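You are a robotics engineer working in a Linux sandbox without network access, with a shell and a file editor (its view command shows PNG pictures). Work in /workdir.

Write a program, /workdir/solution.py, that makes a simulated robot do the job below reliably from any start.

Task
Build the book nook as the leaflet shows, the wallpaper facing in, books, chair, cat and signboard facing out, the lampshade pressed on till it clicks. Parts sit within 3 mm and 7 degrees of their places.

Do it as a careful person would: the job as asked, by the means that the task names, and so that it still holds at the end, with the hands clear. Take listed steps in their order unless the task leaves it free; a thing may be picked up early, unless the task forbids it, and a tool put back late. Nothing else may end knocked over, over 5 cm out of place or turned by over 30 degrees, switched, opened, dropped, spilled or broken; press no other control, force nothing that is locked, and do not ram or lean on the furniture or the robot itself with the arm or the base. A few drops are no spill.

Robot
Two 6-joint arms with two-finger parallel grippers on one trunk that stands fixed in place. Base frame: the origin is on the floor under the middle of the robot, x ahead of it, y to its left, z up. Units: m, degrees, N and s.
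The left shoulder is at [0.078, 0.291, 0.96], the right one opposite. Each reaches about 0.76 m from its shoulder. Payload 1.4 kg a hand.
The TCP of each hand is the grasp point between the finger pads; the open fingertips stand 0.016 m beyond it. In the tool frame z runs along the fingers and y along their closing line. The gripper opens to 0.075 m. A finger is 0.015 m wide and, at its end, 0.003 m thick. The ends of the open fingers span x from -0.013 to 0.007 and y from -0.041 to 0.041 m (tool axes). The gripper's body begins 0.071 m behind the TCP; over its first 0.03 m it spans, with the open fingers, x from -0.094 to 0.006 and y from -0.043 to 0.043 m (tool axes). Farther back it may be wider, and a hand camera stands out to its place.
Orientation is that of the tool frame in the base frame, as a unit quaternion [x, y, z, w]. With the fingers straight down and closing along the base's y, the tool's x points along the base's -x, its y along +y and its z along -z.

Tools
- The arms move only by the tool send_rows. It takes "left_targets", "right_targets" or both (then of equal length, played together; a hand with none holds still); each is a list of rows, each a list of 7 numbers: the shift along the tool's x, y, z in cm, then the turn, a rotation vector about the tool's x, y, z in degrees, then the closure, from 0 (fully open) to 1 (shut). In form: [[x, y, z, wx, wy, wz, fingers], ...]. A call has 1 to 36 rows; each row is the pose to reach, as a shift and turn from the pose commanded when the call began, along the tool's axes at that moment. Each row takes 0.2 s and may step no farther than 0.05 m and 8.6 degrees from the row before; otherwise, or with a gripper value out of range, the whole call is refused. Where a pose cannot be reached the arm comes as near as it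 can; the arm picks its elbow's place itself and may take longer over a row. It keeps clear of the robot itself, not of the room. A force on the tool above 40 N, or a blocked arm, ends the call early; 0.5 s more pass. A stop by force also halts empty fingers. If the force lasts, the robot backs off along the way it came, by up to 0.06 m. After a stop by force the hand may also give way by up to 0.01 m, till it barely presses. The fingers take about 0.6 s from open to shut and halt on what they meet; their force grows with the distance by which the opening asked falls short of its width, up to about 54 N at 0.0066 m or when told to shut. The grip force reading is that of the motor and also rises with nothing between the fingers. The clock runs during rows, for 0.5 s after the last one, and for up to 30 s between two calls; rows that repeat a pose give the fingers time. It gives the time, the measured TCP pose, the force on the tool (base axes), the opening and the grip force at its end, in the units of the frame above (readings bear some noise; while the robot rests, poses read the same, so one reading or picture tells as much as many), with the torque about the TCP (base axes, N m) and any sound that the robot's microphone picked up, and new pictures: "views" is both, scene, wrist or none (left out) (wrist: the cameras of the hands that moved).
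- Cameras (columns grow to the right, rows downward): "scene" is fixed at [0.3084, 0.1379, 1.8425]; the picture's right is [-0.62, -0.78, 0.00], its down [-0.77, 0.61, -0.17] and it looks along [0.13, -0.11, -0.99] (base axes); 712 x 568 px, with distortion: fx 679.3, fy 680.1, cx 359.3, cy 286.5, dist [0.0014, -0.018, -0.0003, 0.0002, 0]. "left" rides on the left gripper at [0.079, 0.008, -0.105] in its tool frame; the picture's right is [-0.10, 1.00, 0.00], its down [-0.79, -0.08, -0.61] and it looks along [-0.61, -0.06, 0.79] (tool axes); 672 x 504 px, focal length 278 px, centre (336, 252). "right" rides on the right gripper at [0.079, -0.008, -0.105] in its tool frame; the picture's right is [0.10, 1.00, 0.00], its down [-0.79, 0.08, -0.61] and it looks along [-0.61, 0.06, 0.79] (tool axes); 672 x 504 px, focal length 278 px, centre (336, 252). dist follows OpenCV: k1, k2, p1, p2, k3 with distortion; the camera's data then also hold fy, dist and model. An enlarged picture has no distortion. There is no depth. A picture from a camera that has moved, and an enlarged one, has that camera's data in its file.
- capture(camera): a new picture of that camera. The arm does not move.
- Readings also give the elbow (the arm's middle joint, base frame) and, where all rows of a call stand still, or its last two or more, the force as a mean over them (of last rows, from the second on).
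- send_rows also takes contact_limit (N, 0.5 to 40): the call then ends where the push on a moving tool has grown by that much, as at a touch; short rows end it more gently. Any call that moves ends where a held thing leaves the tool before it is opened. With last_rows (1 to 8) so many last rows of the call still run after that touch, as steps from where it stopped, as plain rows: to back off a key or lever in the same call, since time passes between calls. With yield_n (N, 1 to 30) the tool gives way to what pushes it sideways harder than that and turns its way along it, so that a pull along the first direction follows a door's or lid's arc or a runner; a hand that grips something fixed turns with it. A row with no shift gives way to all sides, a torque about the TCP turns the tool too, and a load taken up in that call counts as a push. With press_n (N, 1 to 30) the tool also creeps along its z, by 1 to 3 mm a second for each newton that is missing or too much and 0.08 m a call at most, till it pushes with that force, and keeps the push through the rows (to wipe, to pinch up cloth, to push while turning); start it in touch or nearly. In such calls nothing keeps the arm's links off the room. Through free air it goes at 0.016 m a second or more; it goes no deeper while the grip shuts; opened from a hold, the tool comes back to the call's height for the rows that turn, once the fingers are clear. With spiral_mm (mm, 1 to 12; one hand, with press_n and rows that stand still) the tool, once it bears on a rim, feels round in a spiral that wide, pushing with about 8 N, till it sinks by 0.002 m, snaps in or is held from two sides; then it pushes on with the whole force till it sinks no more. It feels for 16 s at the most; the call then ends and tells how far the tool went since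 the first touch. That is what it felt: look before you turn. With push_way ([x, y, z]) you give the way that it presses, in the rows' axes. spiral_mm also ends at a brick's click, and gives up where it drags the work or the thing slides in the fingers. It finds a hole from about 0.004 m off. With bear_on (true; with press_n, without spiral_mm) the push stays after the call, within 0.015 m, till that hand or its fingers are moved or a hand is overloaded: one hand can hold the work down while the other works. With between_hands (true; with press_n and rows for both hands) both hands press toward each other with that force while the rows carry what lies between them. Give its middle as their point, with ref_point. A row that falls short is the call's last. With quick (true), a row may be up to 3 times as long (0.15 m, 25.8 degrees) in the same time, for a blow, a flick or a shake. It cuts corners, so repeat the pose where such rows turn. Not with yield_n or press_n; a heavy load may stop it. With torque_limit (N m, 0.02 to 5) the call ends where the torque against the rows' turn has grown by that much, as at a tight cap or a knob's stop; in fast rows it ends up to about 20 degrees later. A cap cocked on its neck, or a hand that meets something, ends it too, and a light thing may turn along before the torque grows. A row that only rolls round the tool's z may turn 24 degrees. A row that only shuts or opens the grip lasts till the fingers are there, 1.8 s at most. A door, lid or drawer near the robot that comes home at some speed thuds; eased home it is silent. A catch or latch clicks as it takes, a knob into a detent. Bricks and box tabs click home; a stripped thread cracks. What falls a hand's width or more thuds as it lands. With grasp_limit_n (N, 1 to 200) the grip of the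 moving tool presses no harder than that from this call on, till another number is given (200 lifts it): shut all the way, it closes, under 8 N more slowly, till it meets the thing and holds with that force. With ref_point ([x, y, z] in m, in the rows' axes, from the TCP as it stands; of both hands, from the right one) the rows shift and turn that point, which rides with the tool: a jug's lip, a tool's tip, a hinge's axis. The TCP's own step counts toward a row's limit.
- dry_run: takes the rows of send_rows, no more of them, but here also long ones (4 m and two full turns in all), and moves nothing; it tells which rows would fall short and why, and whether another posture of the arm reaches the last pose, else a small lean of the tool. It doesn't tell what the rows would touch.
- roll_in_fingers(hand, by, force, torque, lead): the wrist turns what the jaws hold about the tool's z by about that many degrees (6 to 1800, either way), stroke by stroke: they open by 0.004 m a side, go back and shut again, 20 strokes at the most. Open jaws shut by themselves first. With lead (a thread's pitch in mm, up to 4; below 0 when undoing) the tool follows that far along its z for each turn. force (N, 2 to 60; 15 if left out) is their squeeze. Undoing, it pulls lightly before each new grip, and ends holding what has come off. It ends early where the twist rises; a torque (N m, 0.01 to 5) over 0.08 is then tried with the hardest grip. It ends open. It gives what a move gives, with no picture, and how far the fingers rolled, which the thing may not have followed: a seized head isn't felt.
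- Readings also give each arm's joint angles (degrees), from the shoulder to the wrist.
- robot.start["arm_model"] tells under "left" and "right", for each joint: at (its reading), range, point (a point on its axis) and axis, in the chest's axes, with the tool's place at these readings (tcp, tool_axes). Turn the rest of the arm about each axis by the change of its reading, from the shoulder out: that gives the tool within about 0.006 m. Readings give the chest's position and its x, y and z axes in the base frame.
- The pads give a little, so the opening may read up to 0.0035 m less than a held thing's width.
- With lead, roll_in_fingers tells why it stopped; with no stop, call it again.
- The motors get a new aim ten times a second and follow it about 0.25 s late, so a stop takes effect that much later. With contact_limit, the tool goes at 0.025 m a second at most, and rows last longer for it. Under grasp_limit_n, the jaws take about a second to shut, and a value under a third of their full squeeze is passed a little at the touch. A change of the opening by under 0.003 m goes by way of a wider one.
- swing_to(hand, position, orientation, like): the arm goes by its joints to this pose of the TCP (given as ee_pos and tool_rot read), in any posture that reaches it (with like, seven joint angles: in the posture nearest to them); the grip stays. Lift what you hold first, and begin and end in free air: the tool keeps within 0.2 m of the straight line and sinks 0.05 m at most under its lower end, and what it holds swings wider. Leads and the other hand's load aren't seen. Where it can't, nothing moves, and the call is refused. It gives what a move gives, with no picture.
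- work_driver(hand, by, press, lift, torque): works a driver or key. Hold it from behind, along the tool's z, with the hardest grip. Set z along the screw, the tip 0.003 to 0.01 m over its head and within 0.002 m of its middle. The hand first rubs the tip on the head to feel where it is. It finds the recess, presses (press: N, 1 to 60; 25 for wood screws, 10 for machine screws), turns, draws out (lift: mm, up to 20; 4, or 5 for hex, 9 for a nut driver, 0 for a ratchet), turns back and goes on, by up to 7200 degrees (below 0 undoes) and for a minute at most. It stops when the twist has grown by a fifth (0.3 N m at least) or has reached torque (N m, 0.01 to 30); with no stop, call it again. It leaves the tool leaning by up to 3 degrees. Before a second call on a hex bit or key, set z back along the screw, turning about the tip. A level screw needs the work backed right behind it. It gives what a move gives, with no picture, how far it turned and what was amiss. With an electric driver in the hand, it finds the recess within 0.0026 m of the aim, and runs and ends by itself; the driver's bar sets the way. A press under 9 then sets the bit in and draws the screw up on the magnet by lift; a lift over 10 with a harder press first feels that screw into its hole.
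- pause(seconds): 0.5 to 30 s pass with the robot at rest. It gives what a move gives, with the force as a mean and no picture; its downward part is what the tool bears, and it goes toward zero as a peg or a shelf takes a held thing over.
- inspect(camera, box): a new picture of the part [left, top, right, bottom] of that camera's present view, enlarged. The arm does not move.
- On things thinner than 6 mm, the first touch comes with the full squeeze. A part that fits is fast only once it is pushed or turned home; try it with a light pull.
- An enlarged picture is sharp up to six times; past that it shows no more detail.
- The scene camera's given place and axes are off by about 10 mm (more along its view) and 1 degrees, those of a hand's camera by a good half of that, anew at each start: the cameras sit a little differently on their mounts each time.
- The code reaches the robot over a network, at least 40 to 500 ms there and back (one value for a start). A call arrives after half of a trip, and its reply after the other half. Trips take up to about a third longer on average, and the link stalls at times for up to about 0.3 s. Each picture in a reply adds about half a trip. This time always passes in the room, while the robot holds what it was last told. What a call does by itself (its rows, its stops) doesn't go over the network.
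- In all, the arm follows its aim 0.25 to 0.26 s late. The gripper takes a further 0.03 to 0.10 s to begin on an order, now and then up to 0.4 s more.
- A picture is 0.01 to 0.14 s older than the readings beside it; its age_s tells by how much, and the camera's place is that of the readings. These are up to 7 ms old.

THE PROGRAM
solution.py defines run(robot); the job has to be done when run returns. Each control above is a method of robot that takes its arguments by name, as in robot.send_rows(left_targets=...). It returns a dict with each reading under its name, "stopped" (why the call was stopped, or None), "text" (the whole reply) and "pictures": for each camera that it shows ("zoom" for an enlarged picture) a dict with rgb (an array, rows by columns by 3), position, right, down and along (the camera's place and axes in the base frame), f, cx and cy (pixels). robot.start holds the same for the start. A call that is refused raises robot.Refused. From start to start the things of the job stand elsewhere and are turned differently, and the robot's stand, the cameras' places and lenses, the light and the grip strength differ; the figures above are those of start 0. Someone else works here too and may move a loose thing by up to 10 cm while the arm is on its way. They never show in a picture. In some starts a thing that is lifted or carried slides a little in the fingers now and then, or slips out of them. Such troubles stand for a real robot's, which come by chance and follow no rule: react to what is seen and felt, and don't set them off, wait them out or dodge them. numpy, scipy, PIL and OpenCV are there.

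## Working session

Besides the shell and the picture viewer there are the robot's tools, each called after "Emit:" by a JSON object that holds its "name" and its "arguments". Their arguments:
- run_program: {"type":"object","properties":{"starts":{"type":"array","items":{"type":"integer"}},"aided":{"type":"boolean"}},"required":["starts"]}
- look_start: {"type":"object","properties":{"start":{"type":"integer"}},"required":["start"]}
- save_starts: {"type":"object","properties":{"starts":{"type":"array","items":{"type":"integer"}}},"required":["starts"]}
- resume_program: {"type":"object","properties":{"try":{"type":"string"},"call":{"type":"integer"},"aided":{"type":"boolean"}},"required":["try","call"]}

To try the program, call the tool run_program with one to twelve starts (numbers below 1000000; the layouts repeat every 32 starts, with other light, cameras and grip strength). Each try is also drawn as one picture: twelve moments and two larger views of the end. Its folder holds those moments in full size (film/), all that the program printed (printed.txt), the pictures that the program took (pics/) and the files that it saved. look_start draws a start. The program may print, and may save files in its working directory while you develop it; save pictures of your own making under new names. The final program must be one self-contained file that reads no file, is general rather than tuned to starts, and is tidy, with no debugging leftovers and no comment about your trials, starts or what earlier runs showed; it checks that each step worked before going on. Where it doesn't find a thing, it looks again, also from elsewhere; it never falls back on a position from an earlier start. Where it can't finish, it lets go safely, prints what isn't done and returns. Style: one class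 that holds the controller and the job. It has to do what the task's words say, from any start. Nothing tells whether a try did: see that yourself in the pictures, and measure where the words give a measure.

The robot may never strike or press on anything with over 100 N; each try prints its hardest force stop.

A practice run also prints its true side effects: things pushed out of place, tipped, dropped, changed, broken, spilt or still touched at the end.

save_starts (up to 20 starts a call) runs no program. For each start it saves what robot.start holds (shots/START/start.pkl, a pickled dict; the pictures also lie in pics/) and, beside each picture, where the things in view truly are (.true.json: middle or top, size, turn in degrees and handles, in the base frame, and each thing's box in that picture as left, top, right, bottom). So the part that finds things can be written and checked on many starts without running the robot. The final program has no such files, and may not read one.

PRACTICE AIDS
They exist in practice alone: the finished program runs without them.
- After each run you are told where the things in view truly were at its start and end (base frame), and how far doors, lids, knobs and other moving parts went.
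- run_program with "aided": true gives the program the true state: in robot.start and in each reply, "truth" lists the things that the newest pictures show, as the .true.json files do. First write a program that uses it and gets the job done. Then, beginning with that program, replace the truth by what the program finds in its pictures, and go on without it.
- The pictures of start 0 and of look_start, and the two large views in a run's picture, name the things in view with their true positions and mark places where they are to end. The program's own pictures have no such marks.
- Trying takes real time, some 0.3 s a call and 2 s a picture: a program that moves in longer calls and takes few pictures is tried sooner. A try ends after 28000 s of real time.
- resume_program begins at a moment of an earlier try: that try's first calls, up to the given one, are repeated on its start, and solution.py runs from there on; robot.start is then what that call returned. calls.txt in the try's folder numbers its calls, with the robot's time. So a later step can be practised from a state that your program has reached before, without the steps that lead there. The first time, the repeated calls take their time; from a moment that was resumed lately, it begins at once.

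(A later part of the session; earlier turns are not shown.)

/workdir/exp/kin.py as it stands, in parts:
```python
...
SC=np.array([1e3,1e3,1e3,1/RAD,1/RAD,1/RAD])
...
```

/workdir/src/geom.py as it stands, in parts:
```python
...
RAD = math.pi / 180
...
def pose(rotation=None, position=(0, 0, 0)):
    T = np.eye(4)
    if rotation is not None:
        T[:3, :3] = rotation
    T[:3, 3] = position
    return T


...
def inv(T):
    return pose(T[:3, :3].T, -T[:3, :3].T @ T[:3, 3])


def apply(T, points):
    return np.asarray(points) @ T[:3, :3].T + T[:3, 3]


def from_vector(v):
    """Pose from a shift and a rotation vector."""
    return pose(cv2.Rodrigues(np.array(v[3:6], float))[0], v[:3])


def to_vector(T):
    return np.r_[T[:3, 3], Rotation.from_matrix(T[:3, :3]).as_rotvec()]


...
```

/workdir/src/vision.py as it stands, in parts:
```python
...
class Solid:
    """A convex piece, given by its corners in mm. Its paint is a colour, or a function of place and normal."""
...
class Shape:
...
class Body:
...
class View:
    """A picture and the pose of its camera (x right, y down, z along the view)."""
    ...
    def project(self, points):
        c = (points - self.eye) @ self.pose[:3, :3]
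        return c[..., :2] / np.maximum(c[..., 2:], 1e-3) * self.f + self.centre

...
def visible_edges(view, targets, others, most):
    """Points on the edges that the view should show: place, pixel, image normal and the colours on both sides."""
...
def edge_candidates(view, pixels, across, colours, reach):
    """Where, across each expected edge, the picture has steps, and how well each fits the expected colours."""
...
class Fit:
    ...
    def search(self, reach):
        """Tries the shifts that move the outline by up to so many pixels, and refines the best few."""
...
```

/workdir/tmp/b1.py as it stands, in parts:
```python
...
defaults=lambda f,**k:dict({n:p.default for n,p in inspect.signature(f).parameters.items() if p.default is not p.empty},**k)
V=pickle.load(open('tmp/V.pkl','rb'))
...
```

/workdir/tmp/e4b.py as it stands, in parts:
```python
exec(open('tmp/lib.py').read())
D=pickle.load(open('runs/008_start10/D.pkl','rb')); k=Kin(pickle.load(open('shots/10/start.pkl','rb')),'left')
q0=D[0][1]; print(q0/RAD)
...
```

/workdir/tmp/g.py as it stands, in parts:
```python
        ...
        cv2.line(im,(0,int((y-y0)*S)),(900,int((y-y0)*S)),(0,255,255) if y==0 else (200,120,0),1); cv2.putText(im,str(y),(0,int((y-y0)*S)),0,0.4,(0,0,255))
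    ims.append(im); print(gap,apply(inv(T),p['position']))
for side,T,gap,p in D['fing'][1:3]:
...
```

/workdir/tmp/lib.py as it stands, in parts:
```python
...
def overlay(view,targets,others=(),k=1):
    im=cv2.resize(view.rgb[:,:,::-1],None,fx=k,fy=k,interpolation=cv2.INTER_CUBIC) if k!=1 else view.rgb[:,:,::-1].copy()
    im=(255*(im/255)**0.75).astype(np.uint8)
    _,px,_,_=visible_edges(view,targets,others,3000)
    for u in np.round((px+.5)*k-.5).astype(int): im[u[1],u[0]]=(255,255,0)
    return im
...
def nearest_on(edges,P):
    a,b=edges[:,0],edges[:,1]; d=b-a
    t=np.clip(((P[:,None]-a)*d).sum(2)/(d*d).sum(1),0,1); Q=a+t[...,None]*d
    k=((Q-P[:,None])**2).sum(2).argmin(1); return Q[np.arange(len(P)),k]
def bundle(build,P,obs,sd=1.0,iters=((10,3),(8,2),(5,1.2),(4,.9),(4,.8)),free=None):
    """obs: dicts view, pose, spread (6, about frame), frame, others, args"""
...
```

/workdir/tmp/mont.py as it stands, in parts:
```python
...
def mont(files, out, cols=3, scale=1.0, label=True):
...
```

View /workdir/tmp/a.png

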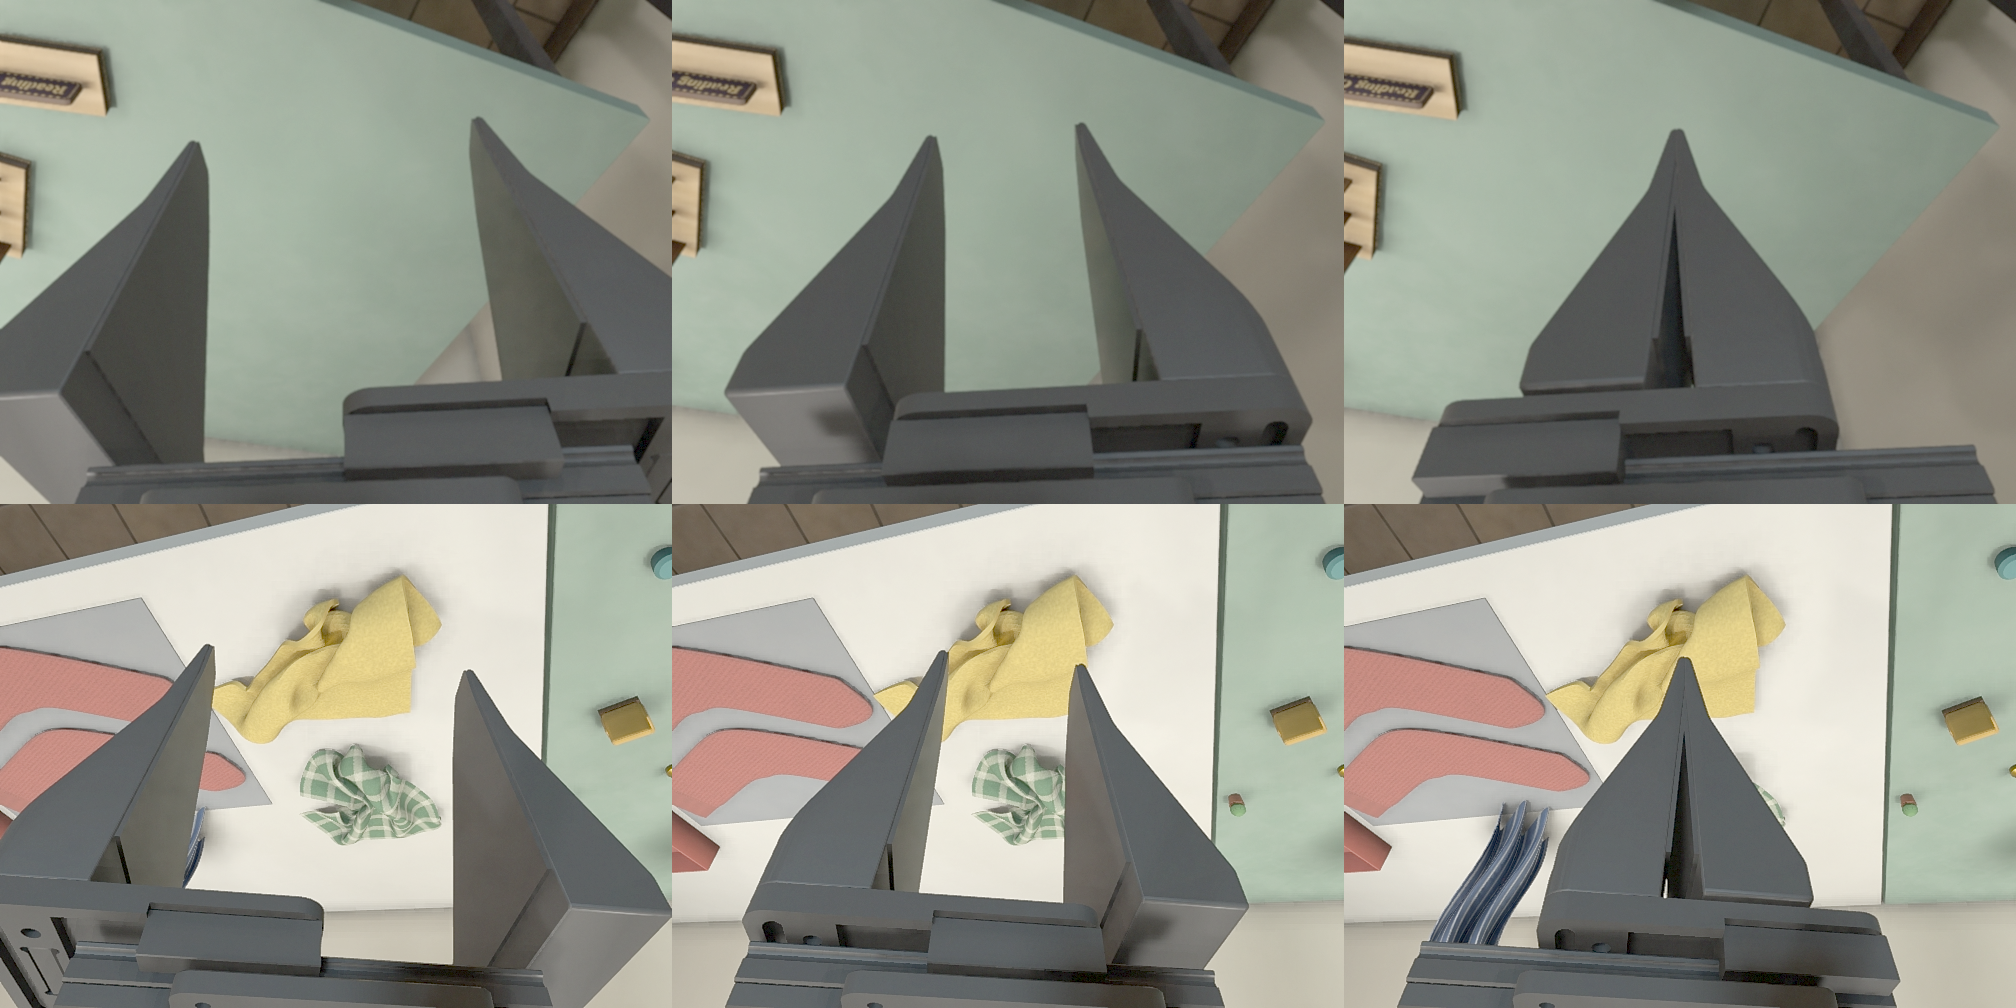

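```bash
cd /workdir && cat > tmp/b7.py <<'EOF'
exec(open('tmp/b1.py').read().split("if __name__")[0])
def finger(gap,t0=1.6,zt=16,x0=6.5,xb=-4,t1=5,zk=-6,t2=20,z2=-42,i0=0,i1=0.1,i2=2,xf=6.5,xk=-24,xe=-60,xo=6.5):
    S=[]
    for s in(-1,1):
        g=gap/2
        tip=[(x,g+y,zt) for x in(xb,x0) for y in(i0,t0)]; kink=[(x,g+y,zk) for x in(xk,xo) for y in(i1,t1)]; base=[(x,g+y,z2) for x in(xe,xf) for y in(i2,t2)]
        S+=[Solid(np.array(tip+kink)*(1,s,1),(30,30,30)),Solid(np.array(kink+base)*(1,s,1),(30,30,30))]
    sh=Shape(S); keep=~((abs(sh.edges[:,0,2]-sh.edges[:,1,2])<1e-6)&(sh.edges[:,0,2]<0)); sh.edges=sh.edges[keep]; sh.crease=sh.crease[keep]&False
    return sh
obs=[]
for s in (10,5):
    D=pickle.load(open(f'runs/006_start{s}/D.pkl','rb'))
    for side,T,gap,pic in D['fing']:
        view=View(pic); view.pose=inv(T)@view.given; I=np.eye(4)
        f=Fit([Body(finger(gap*1e3),I)],[(view,[])],view.pose,[.006]*3+[.01]*3).search(50)
        if gap>.01: obs.append(dict(view=view,pose=f.motion,frame=view.pose,spread=[.003]*3+[.01]*3,args=(gap*1e3,),tag=(s,side,gap)))
P=defaults(finger); P=bundle(finger,P,obs,sd=2,iters=((12,4),(10,3),(8,2),(5,1.2),(4,.9),(4,.8),(4,.8)),free=[k for k in P if k not in('zt','x0','z2')])
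for o in obs: print(o['tag'],to_vector(o['body'].pose)*SC,(inv(o['body'].pose)@o['view'].pose)[:3,3]*1e3,o['view'].eye*1e3)
mont([overlay(o['view'],[o['body']],k=2)[150:850,150:1250] for o in obs[:2]+obs[-2:]],'tmp/a.png',2,.9)
EOF
time python3 tmp/b7.py 2>&1 | cut -c1-600
```

```text
t0=2.13, xb=-5.60?, t1=6.84, zk=-9.49?, t2=20.09?, i0=-0.60, i1=0.05, i2=2.77, xf=6.73?, xk=-27.25?, xe=-59.56?, xo=6.27?  sup [0.93 0.87 0.95 0.93 0.94 0.86 0.92 0.87]
(10, 'left', 0.0752) [ 4.29 -0.44 -1.74 -0.2   0.05  0.2 ] [  74.43    7.93 -103.25] [  78.59    7.38 -105.08]
(10, 'left', 0.0381) [ 5.06 -0.35 -3.93 -0.24  0.06  0.17] [  73.18    8.17 -101.2 ] [  78.11    7.61 -105.25]
(10, 'right', 0.0752) [  3.16  -5.04 -10.41  -1.01   0.27  -0.59] [ 76.9   -0.98 -95.07] [  79.59   -8.48 -105.81]
(10, 'right', 0.0382) [  4.12  -5.03 -12.22  -0.59   0.1   -0.19] [ 75.76  -2.3  -93.68] [  79.71   -8.55 -106.  ]
(5, 'left', 0.0749) [-1.05 -3.16  0.45 -0.14  0.54  0.42] [  80.81   10.78 -104.76] [  78.68    7.95 -105.1 ]
(5, 'left', 0.0381) [-0.24 -3.06 -1.17 -0.32  0.5   0.23] [  79.73   11.31 -103.16] [  78.55    7.99 -105.08]
(5, 'right', 0.0748) [-6.47 -0.42  3.62 -1.03  0.53 -0.03] [  86.77   -5.94 -108.8 ] [  79.3    -8.36 -105.84]
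(5, 'right', 0.0381) [-5.56 -0.3   2.1  -0.67  0.33  0.57] [  85.45   -7.79 -107.45] [  79.35   -8.49 -105.75]
real	0m10.096s
user	0m9.545s
sys	0m0.810s
```

View /workdir/tmp/a.png

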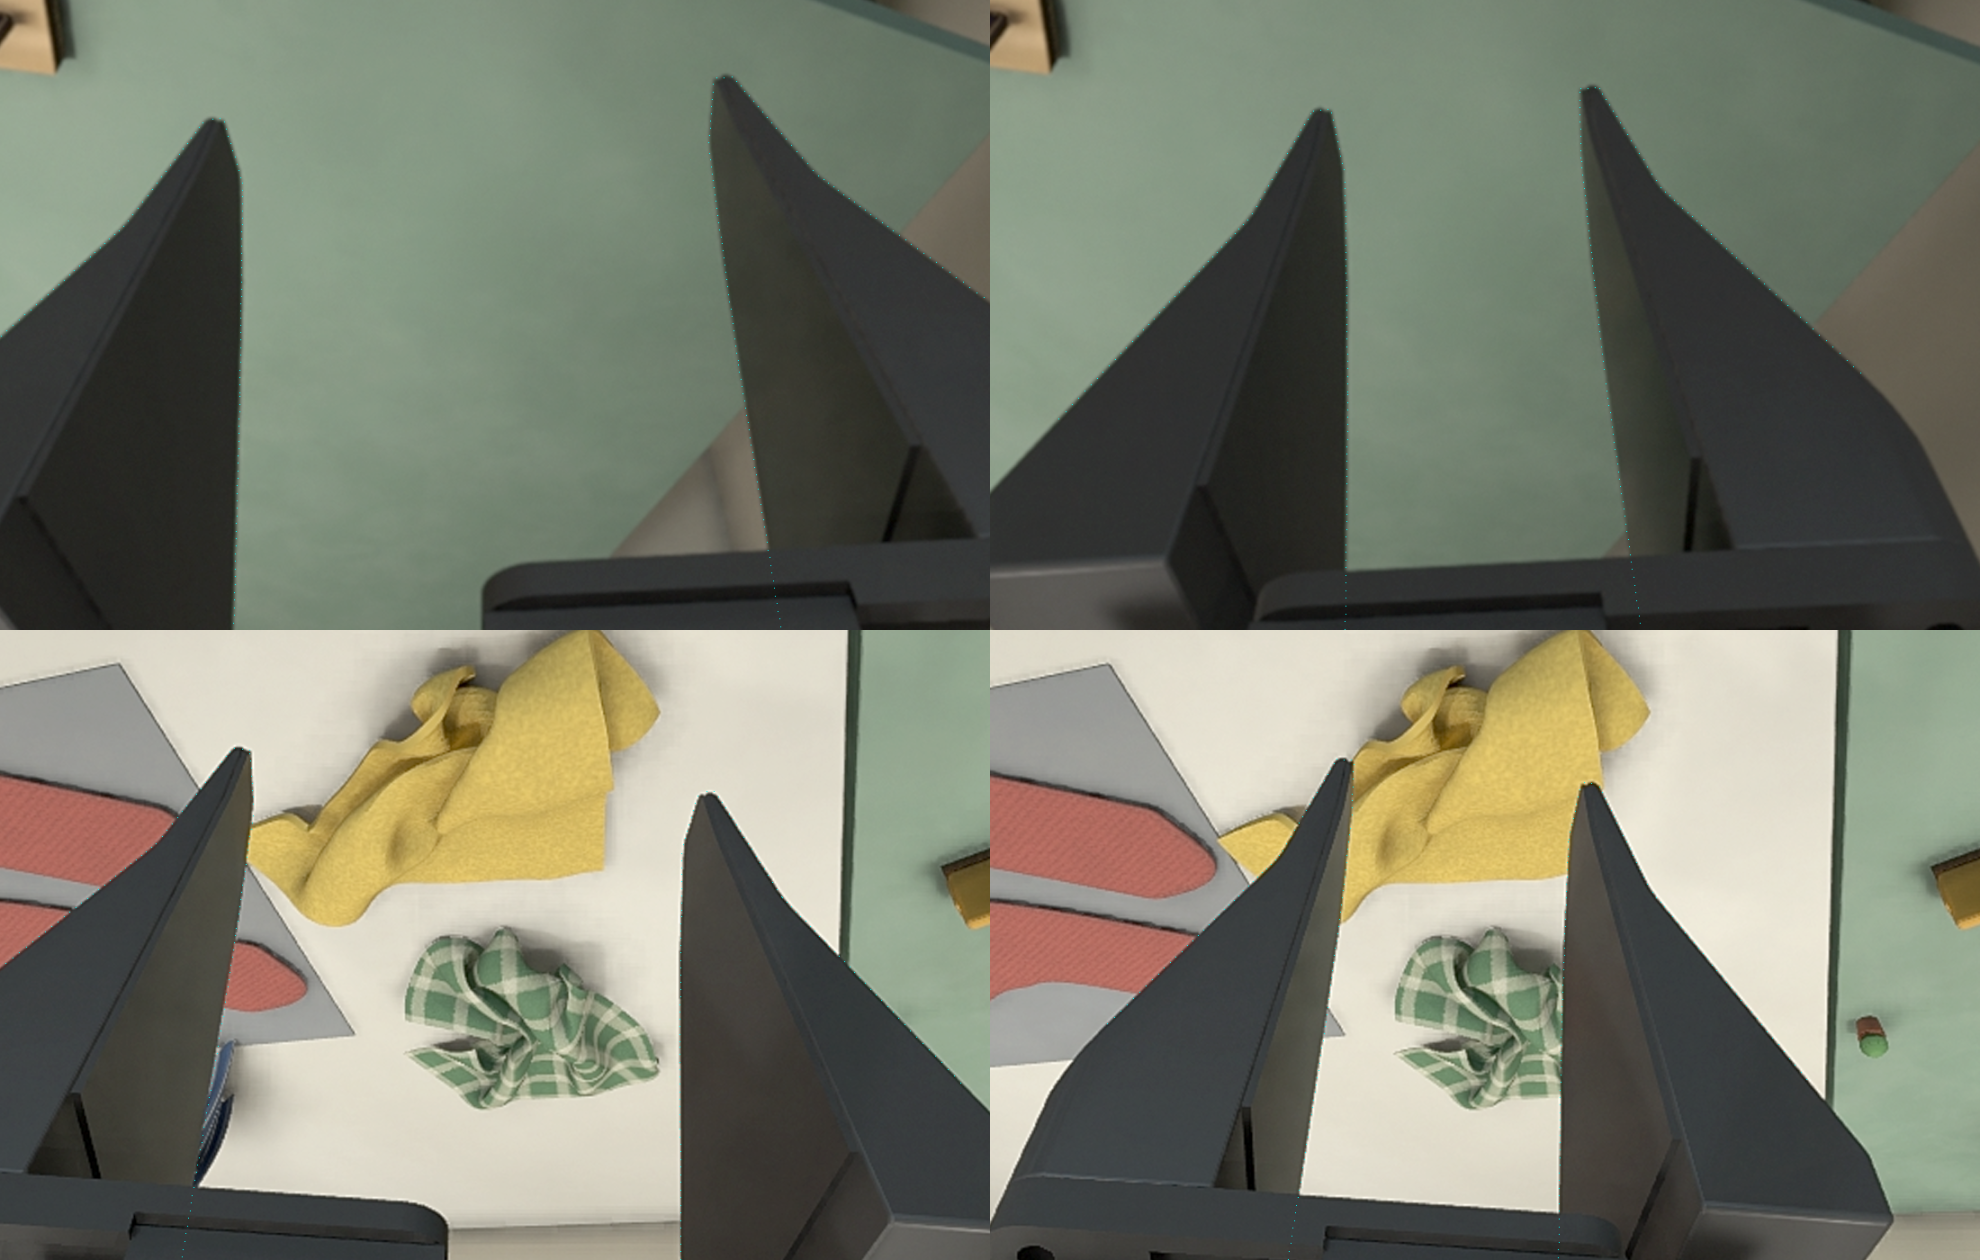

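```bash
cd /workdir && cat > tmp/b8.py <<'EOF'
exec(open('tmp/b7.py').read().split("obs=[]")[0])
P=defaults(finger,t0=2.13,xb=-5.6,t1=6.84,zk=-9.5,t2=20.1,i0=-.6,i1=.05,i2=2.8,xk=-27.25,xe=-59.5,xf=6.5,xo=6.5)
names=['t0','xb','t1','zk','t2','i0','i1','i2','xk','xe']; cams=[]
for s in (10,5):
    D=pickle.load(open(f'runs/006_start{s}/D.pkl','rb'))
    for sd in('left','right'):
        vs=[]
        for side,T,gap,pic in D['fing']:
            if side==sd: view=View(pic); view.pose=inv(T)@view.given; vs.append((view,gap*1e3))
        for v,_ in vs: v.pose=vs[0][0].pose
        f=Fit([Body(finger(vs[0][1],**P),np.eye(4))],[(vs[0][0],[])],vs[0][0].pose,[.006]*3+[.01]*3).search(50)
        cams.append(dict(vs=vs,v=f.vector.copy(),F=vs[0][0].pose))
n=len(names); P0=dict(P)
for reach,sigma in((8,3),(6,2),(5,1.5),(4,1),(4,.8),(4,.8),(4,.8),(4,.8)):
    N=n+6*len(cams); H=np.zeros((N,N)); g=np.zeros(N); H[:n,:n]=np.eye(n)/4; g[:n]=-np.array([P[k]-P0[k] for k in names])/4; sup=[]
    for ci,c in enumerate(cams):
        sl=slice(n+6*ci,n+6*ci+6); pr=np.diag(1/np.array([.006]*3+[.01]*3)**2); H[sl,sl]+=pr; g[sl]-=pr@c['v']
        T=c['F']@from_vector(c['v'])@inv(c['F']); c['T']=T
        for view,gap in c['vs']:
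            shape=finger(gap,**P); alt=[finger(gap,**dict(P,**{k:P[k]+.03})).edges for k in names]
            pts,px,ac,col=visible_edges(view,[Body(shape,T)],[],900); off,w=edge_candidates(view,px,ac,col,reach)
            cc=(pts-view.eye)@view.pose[:3,:3]; G=ac*view.f/cc[:,2:]; G=np.c_[G,-(G*cc[:,:2]).sum(1)/cc[:,2]]@view.pose[:3,:3].T
            J=np.zeros((len(pts),N)); J[:,sl]=np.c_[G,np.cross(pts-(T@c['F'])[:3,3],G)]@np.kron(np.eye(2),c['F'][:3,:3])
            L=apply(inv(T),pts); J[:,:n]=np.array([(np.clip((nearest_on(e,L)-L)/.03,-.004,.004)@T[:3,:3].T*G).sum(1) for e in alt]).T
            m=w*np.exp(-.5*(off/sigma)**2); tot=m.sum(1)+.08; W=m.sum(1)/tot/sigma**2; r=(m*off).sum(1)/tot/sigma**2
            H+=J.T@(J*W[:,None]); g+=J.T@r; sup.append(np.minimum(m.max(1)/.25,1).mean())
    d=np.linalg.solve(H,g)
    for k,x in zip(names,d): P[k]+=x
    for ci,c in enumerate(cams): c['v']=c['v']+d[n+6*ci:n+6*ci+6]
print({k:round(P[k],2) for k in names},np.array(sup))
for c in cams:
    print(to_vector(c['T'])*SC,[round(g,1) for _,g in c['vs']])
    for view,gap in c['vs'][:2]:
        f=Fit([Body(finger(gap,**P),np.eye(4))],[(view,[])],view.pose,[.006]*3+[.01]*3).search(50); print('    ',to_vector(f.motion)*SC,f.support)
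EOF
time python3 tmp/b8.py 2>&1 | cut -c1-600
```

```text
{'t0': np.float64(1.86), 'xb': np.float64(-6.86), 't1': np.float64(6.43), 'zk': np.float64(-11.21), 't2': np.float64(18.87), 'i0': np.float64(-0.55), 'i1': np.float64(0.69), 'i2': np.float64(2.62), 'xk': np.float64(-32.68), 'xe': np.float64(-61.29)} [0.91 0.72 0.62 0.94 0.84 0.95 0.93 0.81 0.7  0.91 0.84 0.74]
[ 4.97 -0.45 -2.26 -0.11 -1.04  0.21] [75.2, 38.1, 0.0]
     [ 4.77 -0.32 -2.02  0.06 -0.95  0.45] 0.9217113116779642
     [ 5.74 -0.29 -3.22 -0.02 -1.05  0.5 ] 0.8594770838022149
[  3.83  -4.84 -10.91  -0.8   -1.01  -0.15] [75.2, 38.2, 0.0]
     [  3.7   -4.9  -10.75  -0.85  -0.88  -0.27] 0.949866579686273
     [  4.42  -4.88 -11.27  -0.81  -0.9   -0.2 ] 0.9126644988101237
[-0.38 -3.22  0.03 -0.05 -0.64  0.34] [74.9, 38.1, 0.1]
     [-0.55 -3.09  0.28  0.1  -0.52  0.58] 0.927048277053733
     [ 0.12 -3.08 -0.24  0.06 -0.57  0.67] 0.8683874861152846
[-5.75 -0.18  3.07 -0.79 -0.87  0.53] [74.8, 38.1, 0.0]
     [-5.9  -0.31  3.29 -0.96 -0.72  0.23] 0.9202208202825587
     [-5.28 -0.25  3.   -0.88 -0.65  0.35] 0.8620776793410359
real	0m10.242s
user	0m9.906s
sys	0m0.538s
```

```bash
cd /workdir && cat > tmp/x.py <<'EOF'
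exec(open('tmp/b1.py').read().split("if __name__")[0])
ims=[]
for s,k,pic,cam,c,yaw in V:
    if k in('teapot','shade'):
        v=View(pic,cam); u=v.project(np.array(c)); r=.024*v.f[0]/np.linalg.norm(c-v.eye)
        ims.append(cv2.resize(cv2.getRectSubPix(pic['rgb'][:,:,::-1],(int(2*r),int(2*r)),tuple(map(float,u)))[::-1,::-1],(330,330),interpolation=cv2.INTER_CUBIC))
mont(ims,'tmp/a.png',6)
print({k:v for k,v in V[0][2].items() if k!='rgb'},[repr(float(x)) for x in V[0][2]['right']],[repr(float(x)) for x in V[0][2]['position']])
D=pickle.load(open('runs/008_start10/D.pkl','rb'))
for d in D[:34]: print(d[0],(d[1]-D[0][1])/RAD,(d[1]-d[2])/RAD,d[3])
EOF
python3 tmp/x.py
```

```text
{'position': array([ 0.37, -0.  ,  0.88]), 'right': array([0.13, 0.99, 0.05]), 'down': array([ 0.16, -0.08,  0.98]), 'along': array([ 0.98, -0.12, -0.16]), 'f': 2221.9, 'cx': -560.0, 'cy': 1072.0, 'age_s': 0.05} ['0.1308', '0.9899', '0.0547'] ['0.3727', '-0.0032', '0.8834']
init [0. 0. 0. 0. 0. 0.] [ 0.25  0.59 -0.24 -0.63 -0.05  0.47] [-6.3  3.8  0.2]
j0 [ 0.06  0.    0.   -0.    0.    0.  ] [ 0.22  0.59 -0.23 -0.65 -0.05  0.36] [-6.2  3.   0.8]
j0 [ 0.12  0.    0.   -0.   -0.    0.  ] [ 0.13  0.47  0.04 -0.78 -0.12  0.29] [-7.1  2.7 -0.3]
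j0 [ 0.18  0.    0.   -0.    0.    0.  ] [ 0.1   0.44  0.14 -0.62 -0.17  0.21] [ 0.3  0.4 -0.7]
j0 [ 0.24  0.    0.   -0.    0.   -0.  ] [ 0.44  0.55 -0.03 -0.53  0.47  0.15] [-2.3  0.4  0.2]
j0 [ 0.3 -0.   0.  -0.   0.   0. ] [ 0.48  0.54 -0.05 -0.51  0.48  0.14] [-5.3  3.2  0.8]
j0 [ 0.36 -0.    0.   -0.    0.   -0.  ] [ 0.42  0.54 -0.03 -0.5   0.56  0.02] [-5.4  2.9  1.9]
j0 [ 0.42 -0.    0.   -0.    0.    0.  ] [ 0.48  0.54 -0.01 -0.47  0.59  0.01] [-4.   2.4  0.7]
j0 [ 0.48  0.    0.   -0.    0.    0.  ] [ 0.35  0.29  0.36 -0.67  0.47 -0.01] [-4.4  1.   0.3]
j0 [ 0.54 -0.    0.   -0.   -0.    0.  ] [ 0.41  0.28  0.35 -0.67  0.47 -0.01] [-5.2  2.1  0.5]
j0 [ 0.6 -0.   0.  -0.   0.   0. ] [ 0.4   0.28  0.34 -0.66  0.55 -0.09] [-2.8  0.9  0.9]
j0 [ 0.54 -0.    0.   -0.   -0.    0.  ] [ 0.34  0.27  0.32 -0.64  0.55 -0.09] [-5.7  3.3  0.2]
j0 [ 0.48  0.    0.   -0.    0.    0.  ] [ 0.28  0.27  0.34 -0.51  0.53 -0.09] [-1.5  1.   1.3]
j0 [ 0.42 -0.    0.   -0.    0.    0.  ] [ 0.25  0.27  0.36 -0.52  0.53 -0.08] [0.4 0.  0.6]
j0 [ 0.36 -0.    0.   -0.    0.   -0.  ] [ 0.19  0.25  0.36 -0.51  0.53 -0.08] [-0.8  0.4  2. ]
j0 [ 0.3 -0.   0.  -0.   0.   0. ] [ 0.14  0.27  0.34 -0.51  0.52 -0.07] [-1.7  0.9  0.9]
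j0 [ 0.24  0.    0.   -0.    0.   -0.  ] [ 0.13  0.25  0.35 -0.51  0.46 -0.08] [-1.4  1.5  0.5]
j0 [ 0.18  0.    0.   -0.    0.    0.  ] [-0.01  0.45  0.06 -0.35  0.2  -0.03] [-1.9  1.  -0.1]
j0 [ 0.12  0.    0.   -0.   -0.    0.  ] [-0.08  0.44  0.06 -0.34  0.21 -0.03] [-1.8  1.   0.7]
j0 [ 0.06  0.    0.   -0.    0.    0.  ] [-0.06  0.44  0.06 -0.33  0.15 -0.03] [-1.   1.5  0.6]
j0 [ 0. -0.  0. -0.  0.  0.] [-0.14  0.44  0.06 -0.33  0.17 -0.04] [-2.   0.8  0.3]
j0 [-0.06 -0.    0.   -0.    0.    0.  ] [-0.08 -0.05  0.77 -0.72  0.31  0.03] [ 1.1 -1.   1. ]
j0 [-0.12  0.    0.   -0.    0.   -0.  ] [-0.13 -0.04  0.78 -0.72  0.3   0.07] [0.  1.2 0.5]
j0 [-0.18 -0.    0.   -0.   -0.    0.  ] [-0.16 -0.05  0.66 -0.4   0.25  0.01] [ 2.4 -0.7  1.2]
j0 [-0.24  0.    0.   -0.   -0.   -0.  ] [-0.22 -0.05  0.65 -0.4   0.24  0.02] [ 2.2 -1.2  1.1]
j0 [-0.3  0.   0.  -0.  -0.  -0. ] [-0.    0.37 -0.08  0.01  0.64 -0.01] [ 3.4 -1.1  1.7]
j0 [-0.36 -0.    0.   -0.    0.   -0.  ] [-0.02  0.36 -0.1   0.02  0.6   0.01] [0.9 0.5 0.4]
j0 [-0.3  0.   0.  -0.  -0.  -0. ] [ 0.03  0.36 -0.11  0.02  0.58 -0.02] [ 1.5 -0.8  0.3]
j0 [-0.24  0.    0.   -0.   -0.   -0.  ] [ 0.09  0.36 -0.12  0.03  0.58 -0.02] [ 0.8 -0.5  1.6]
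j0 [-0.18 -0.    0.   -0.   -0.    0.  ] [ 0.14  0.36 -0.12  0.02  0.59 -0.02] [ 1.4 -0.5  0.9]
j0 [-0.12  0.    0.   -0.    0.   -0.  ] [ 0.17  0.36 -0.22  0.1   0.62 -0.04] [ 2.6 -1.   1.3]
j0 [-0.06 -0.    0.   -0.    0.    0.  ] [-0.03  0.37 -0.24  0.1   0.2  -0.04] [-0.8 -0.3  0.4]
j0 [ 0. -0.  0. -0.  0.  0.] [ 0.01  0.36 -0.24  0.13  0.21 -0.05] [ 0.6 -0.6  0.6]
j1 [ 0.    0.06  0.   -0.    0.    0.  ] [-0.02  0.44 -0.12 -0.32  0.24 -0.03] [-6.2  4.3  0.2]
```

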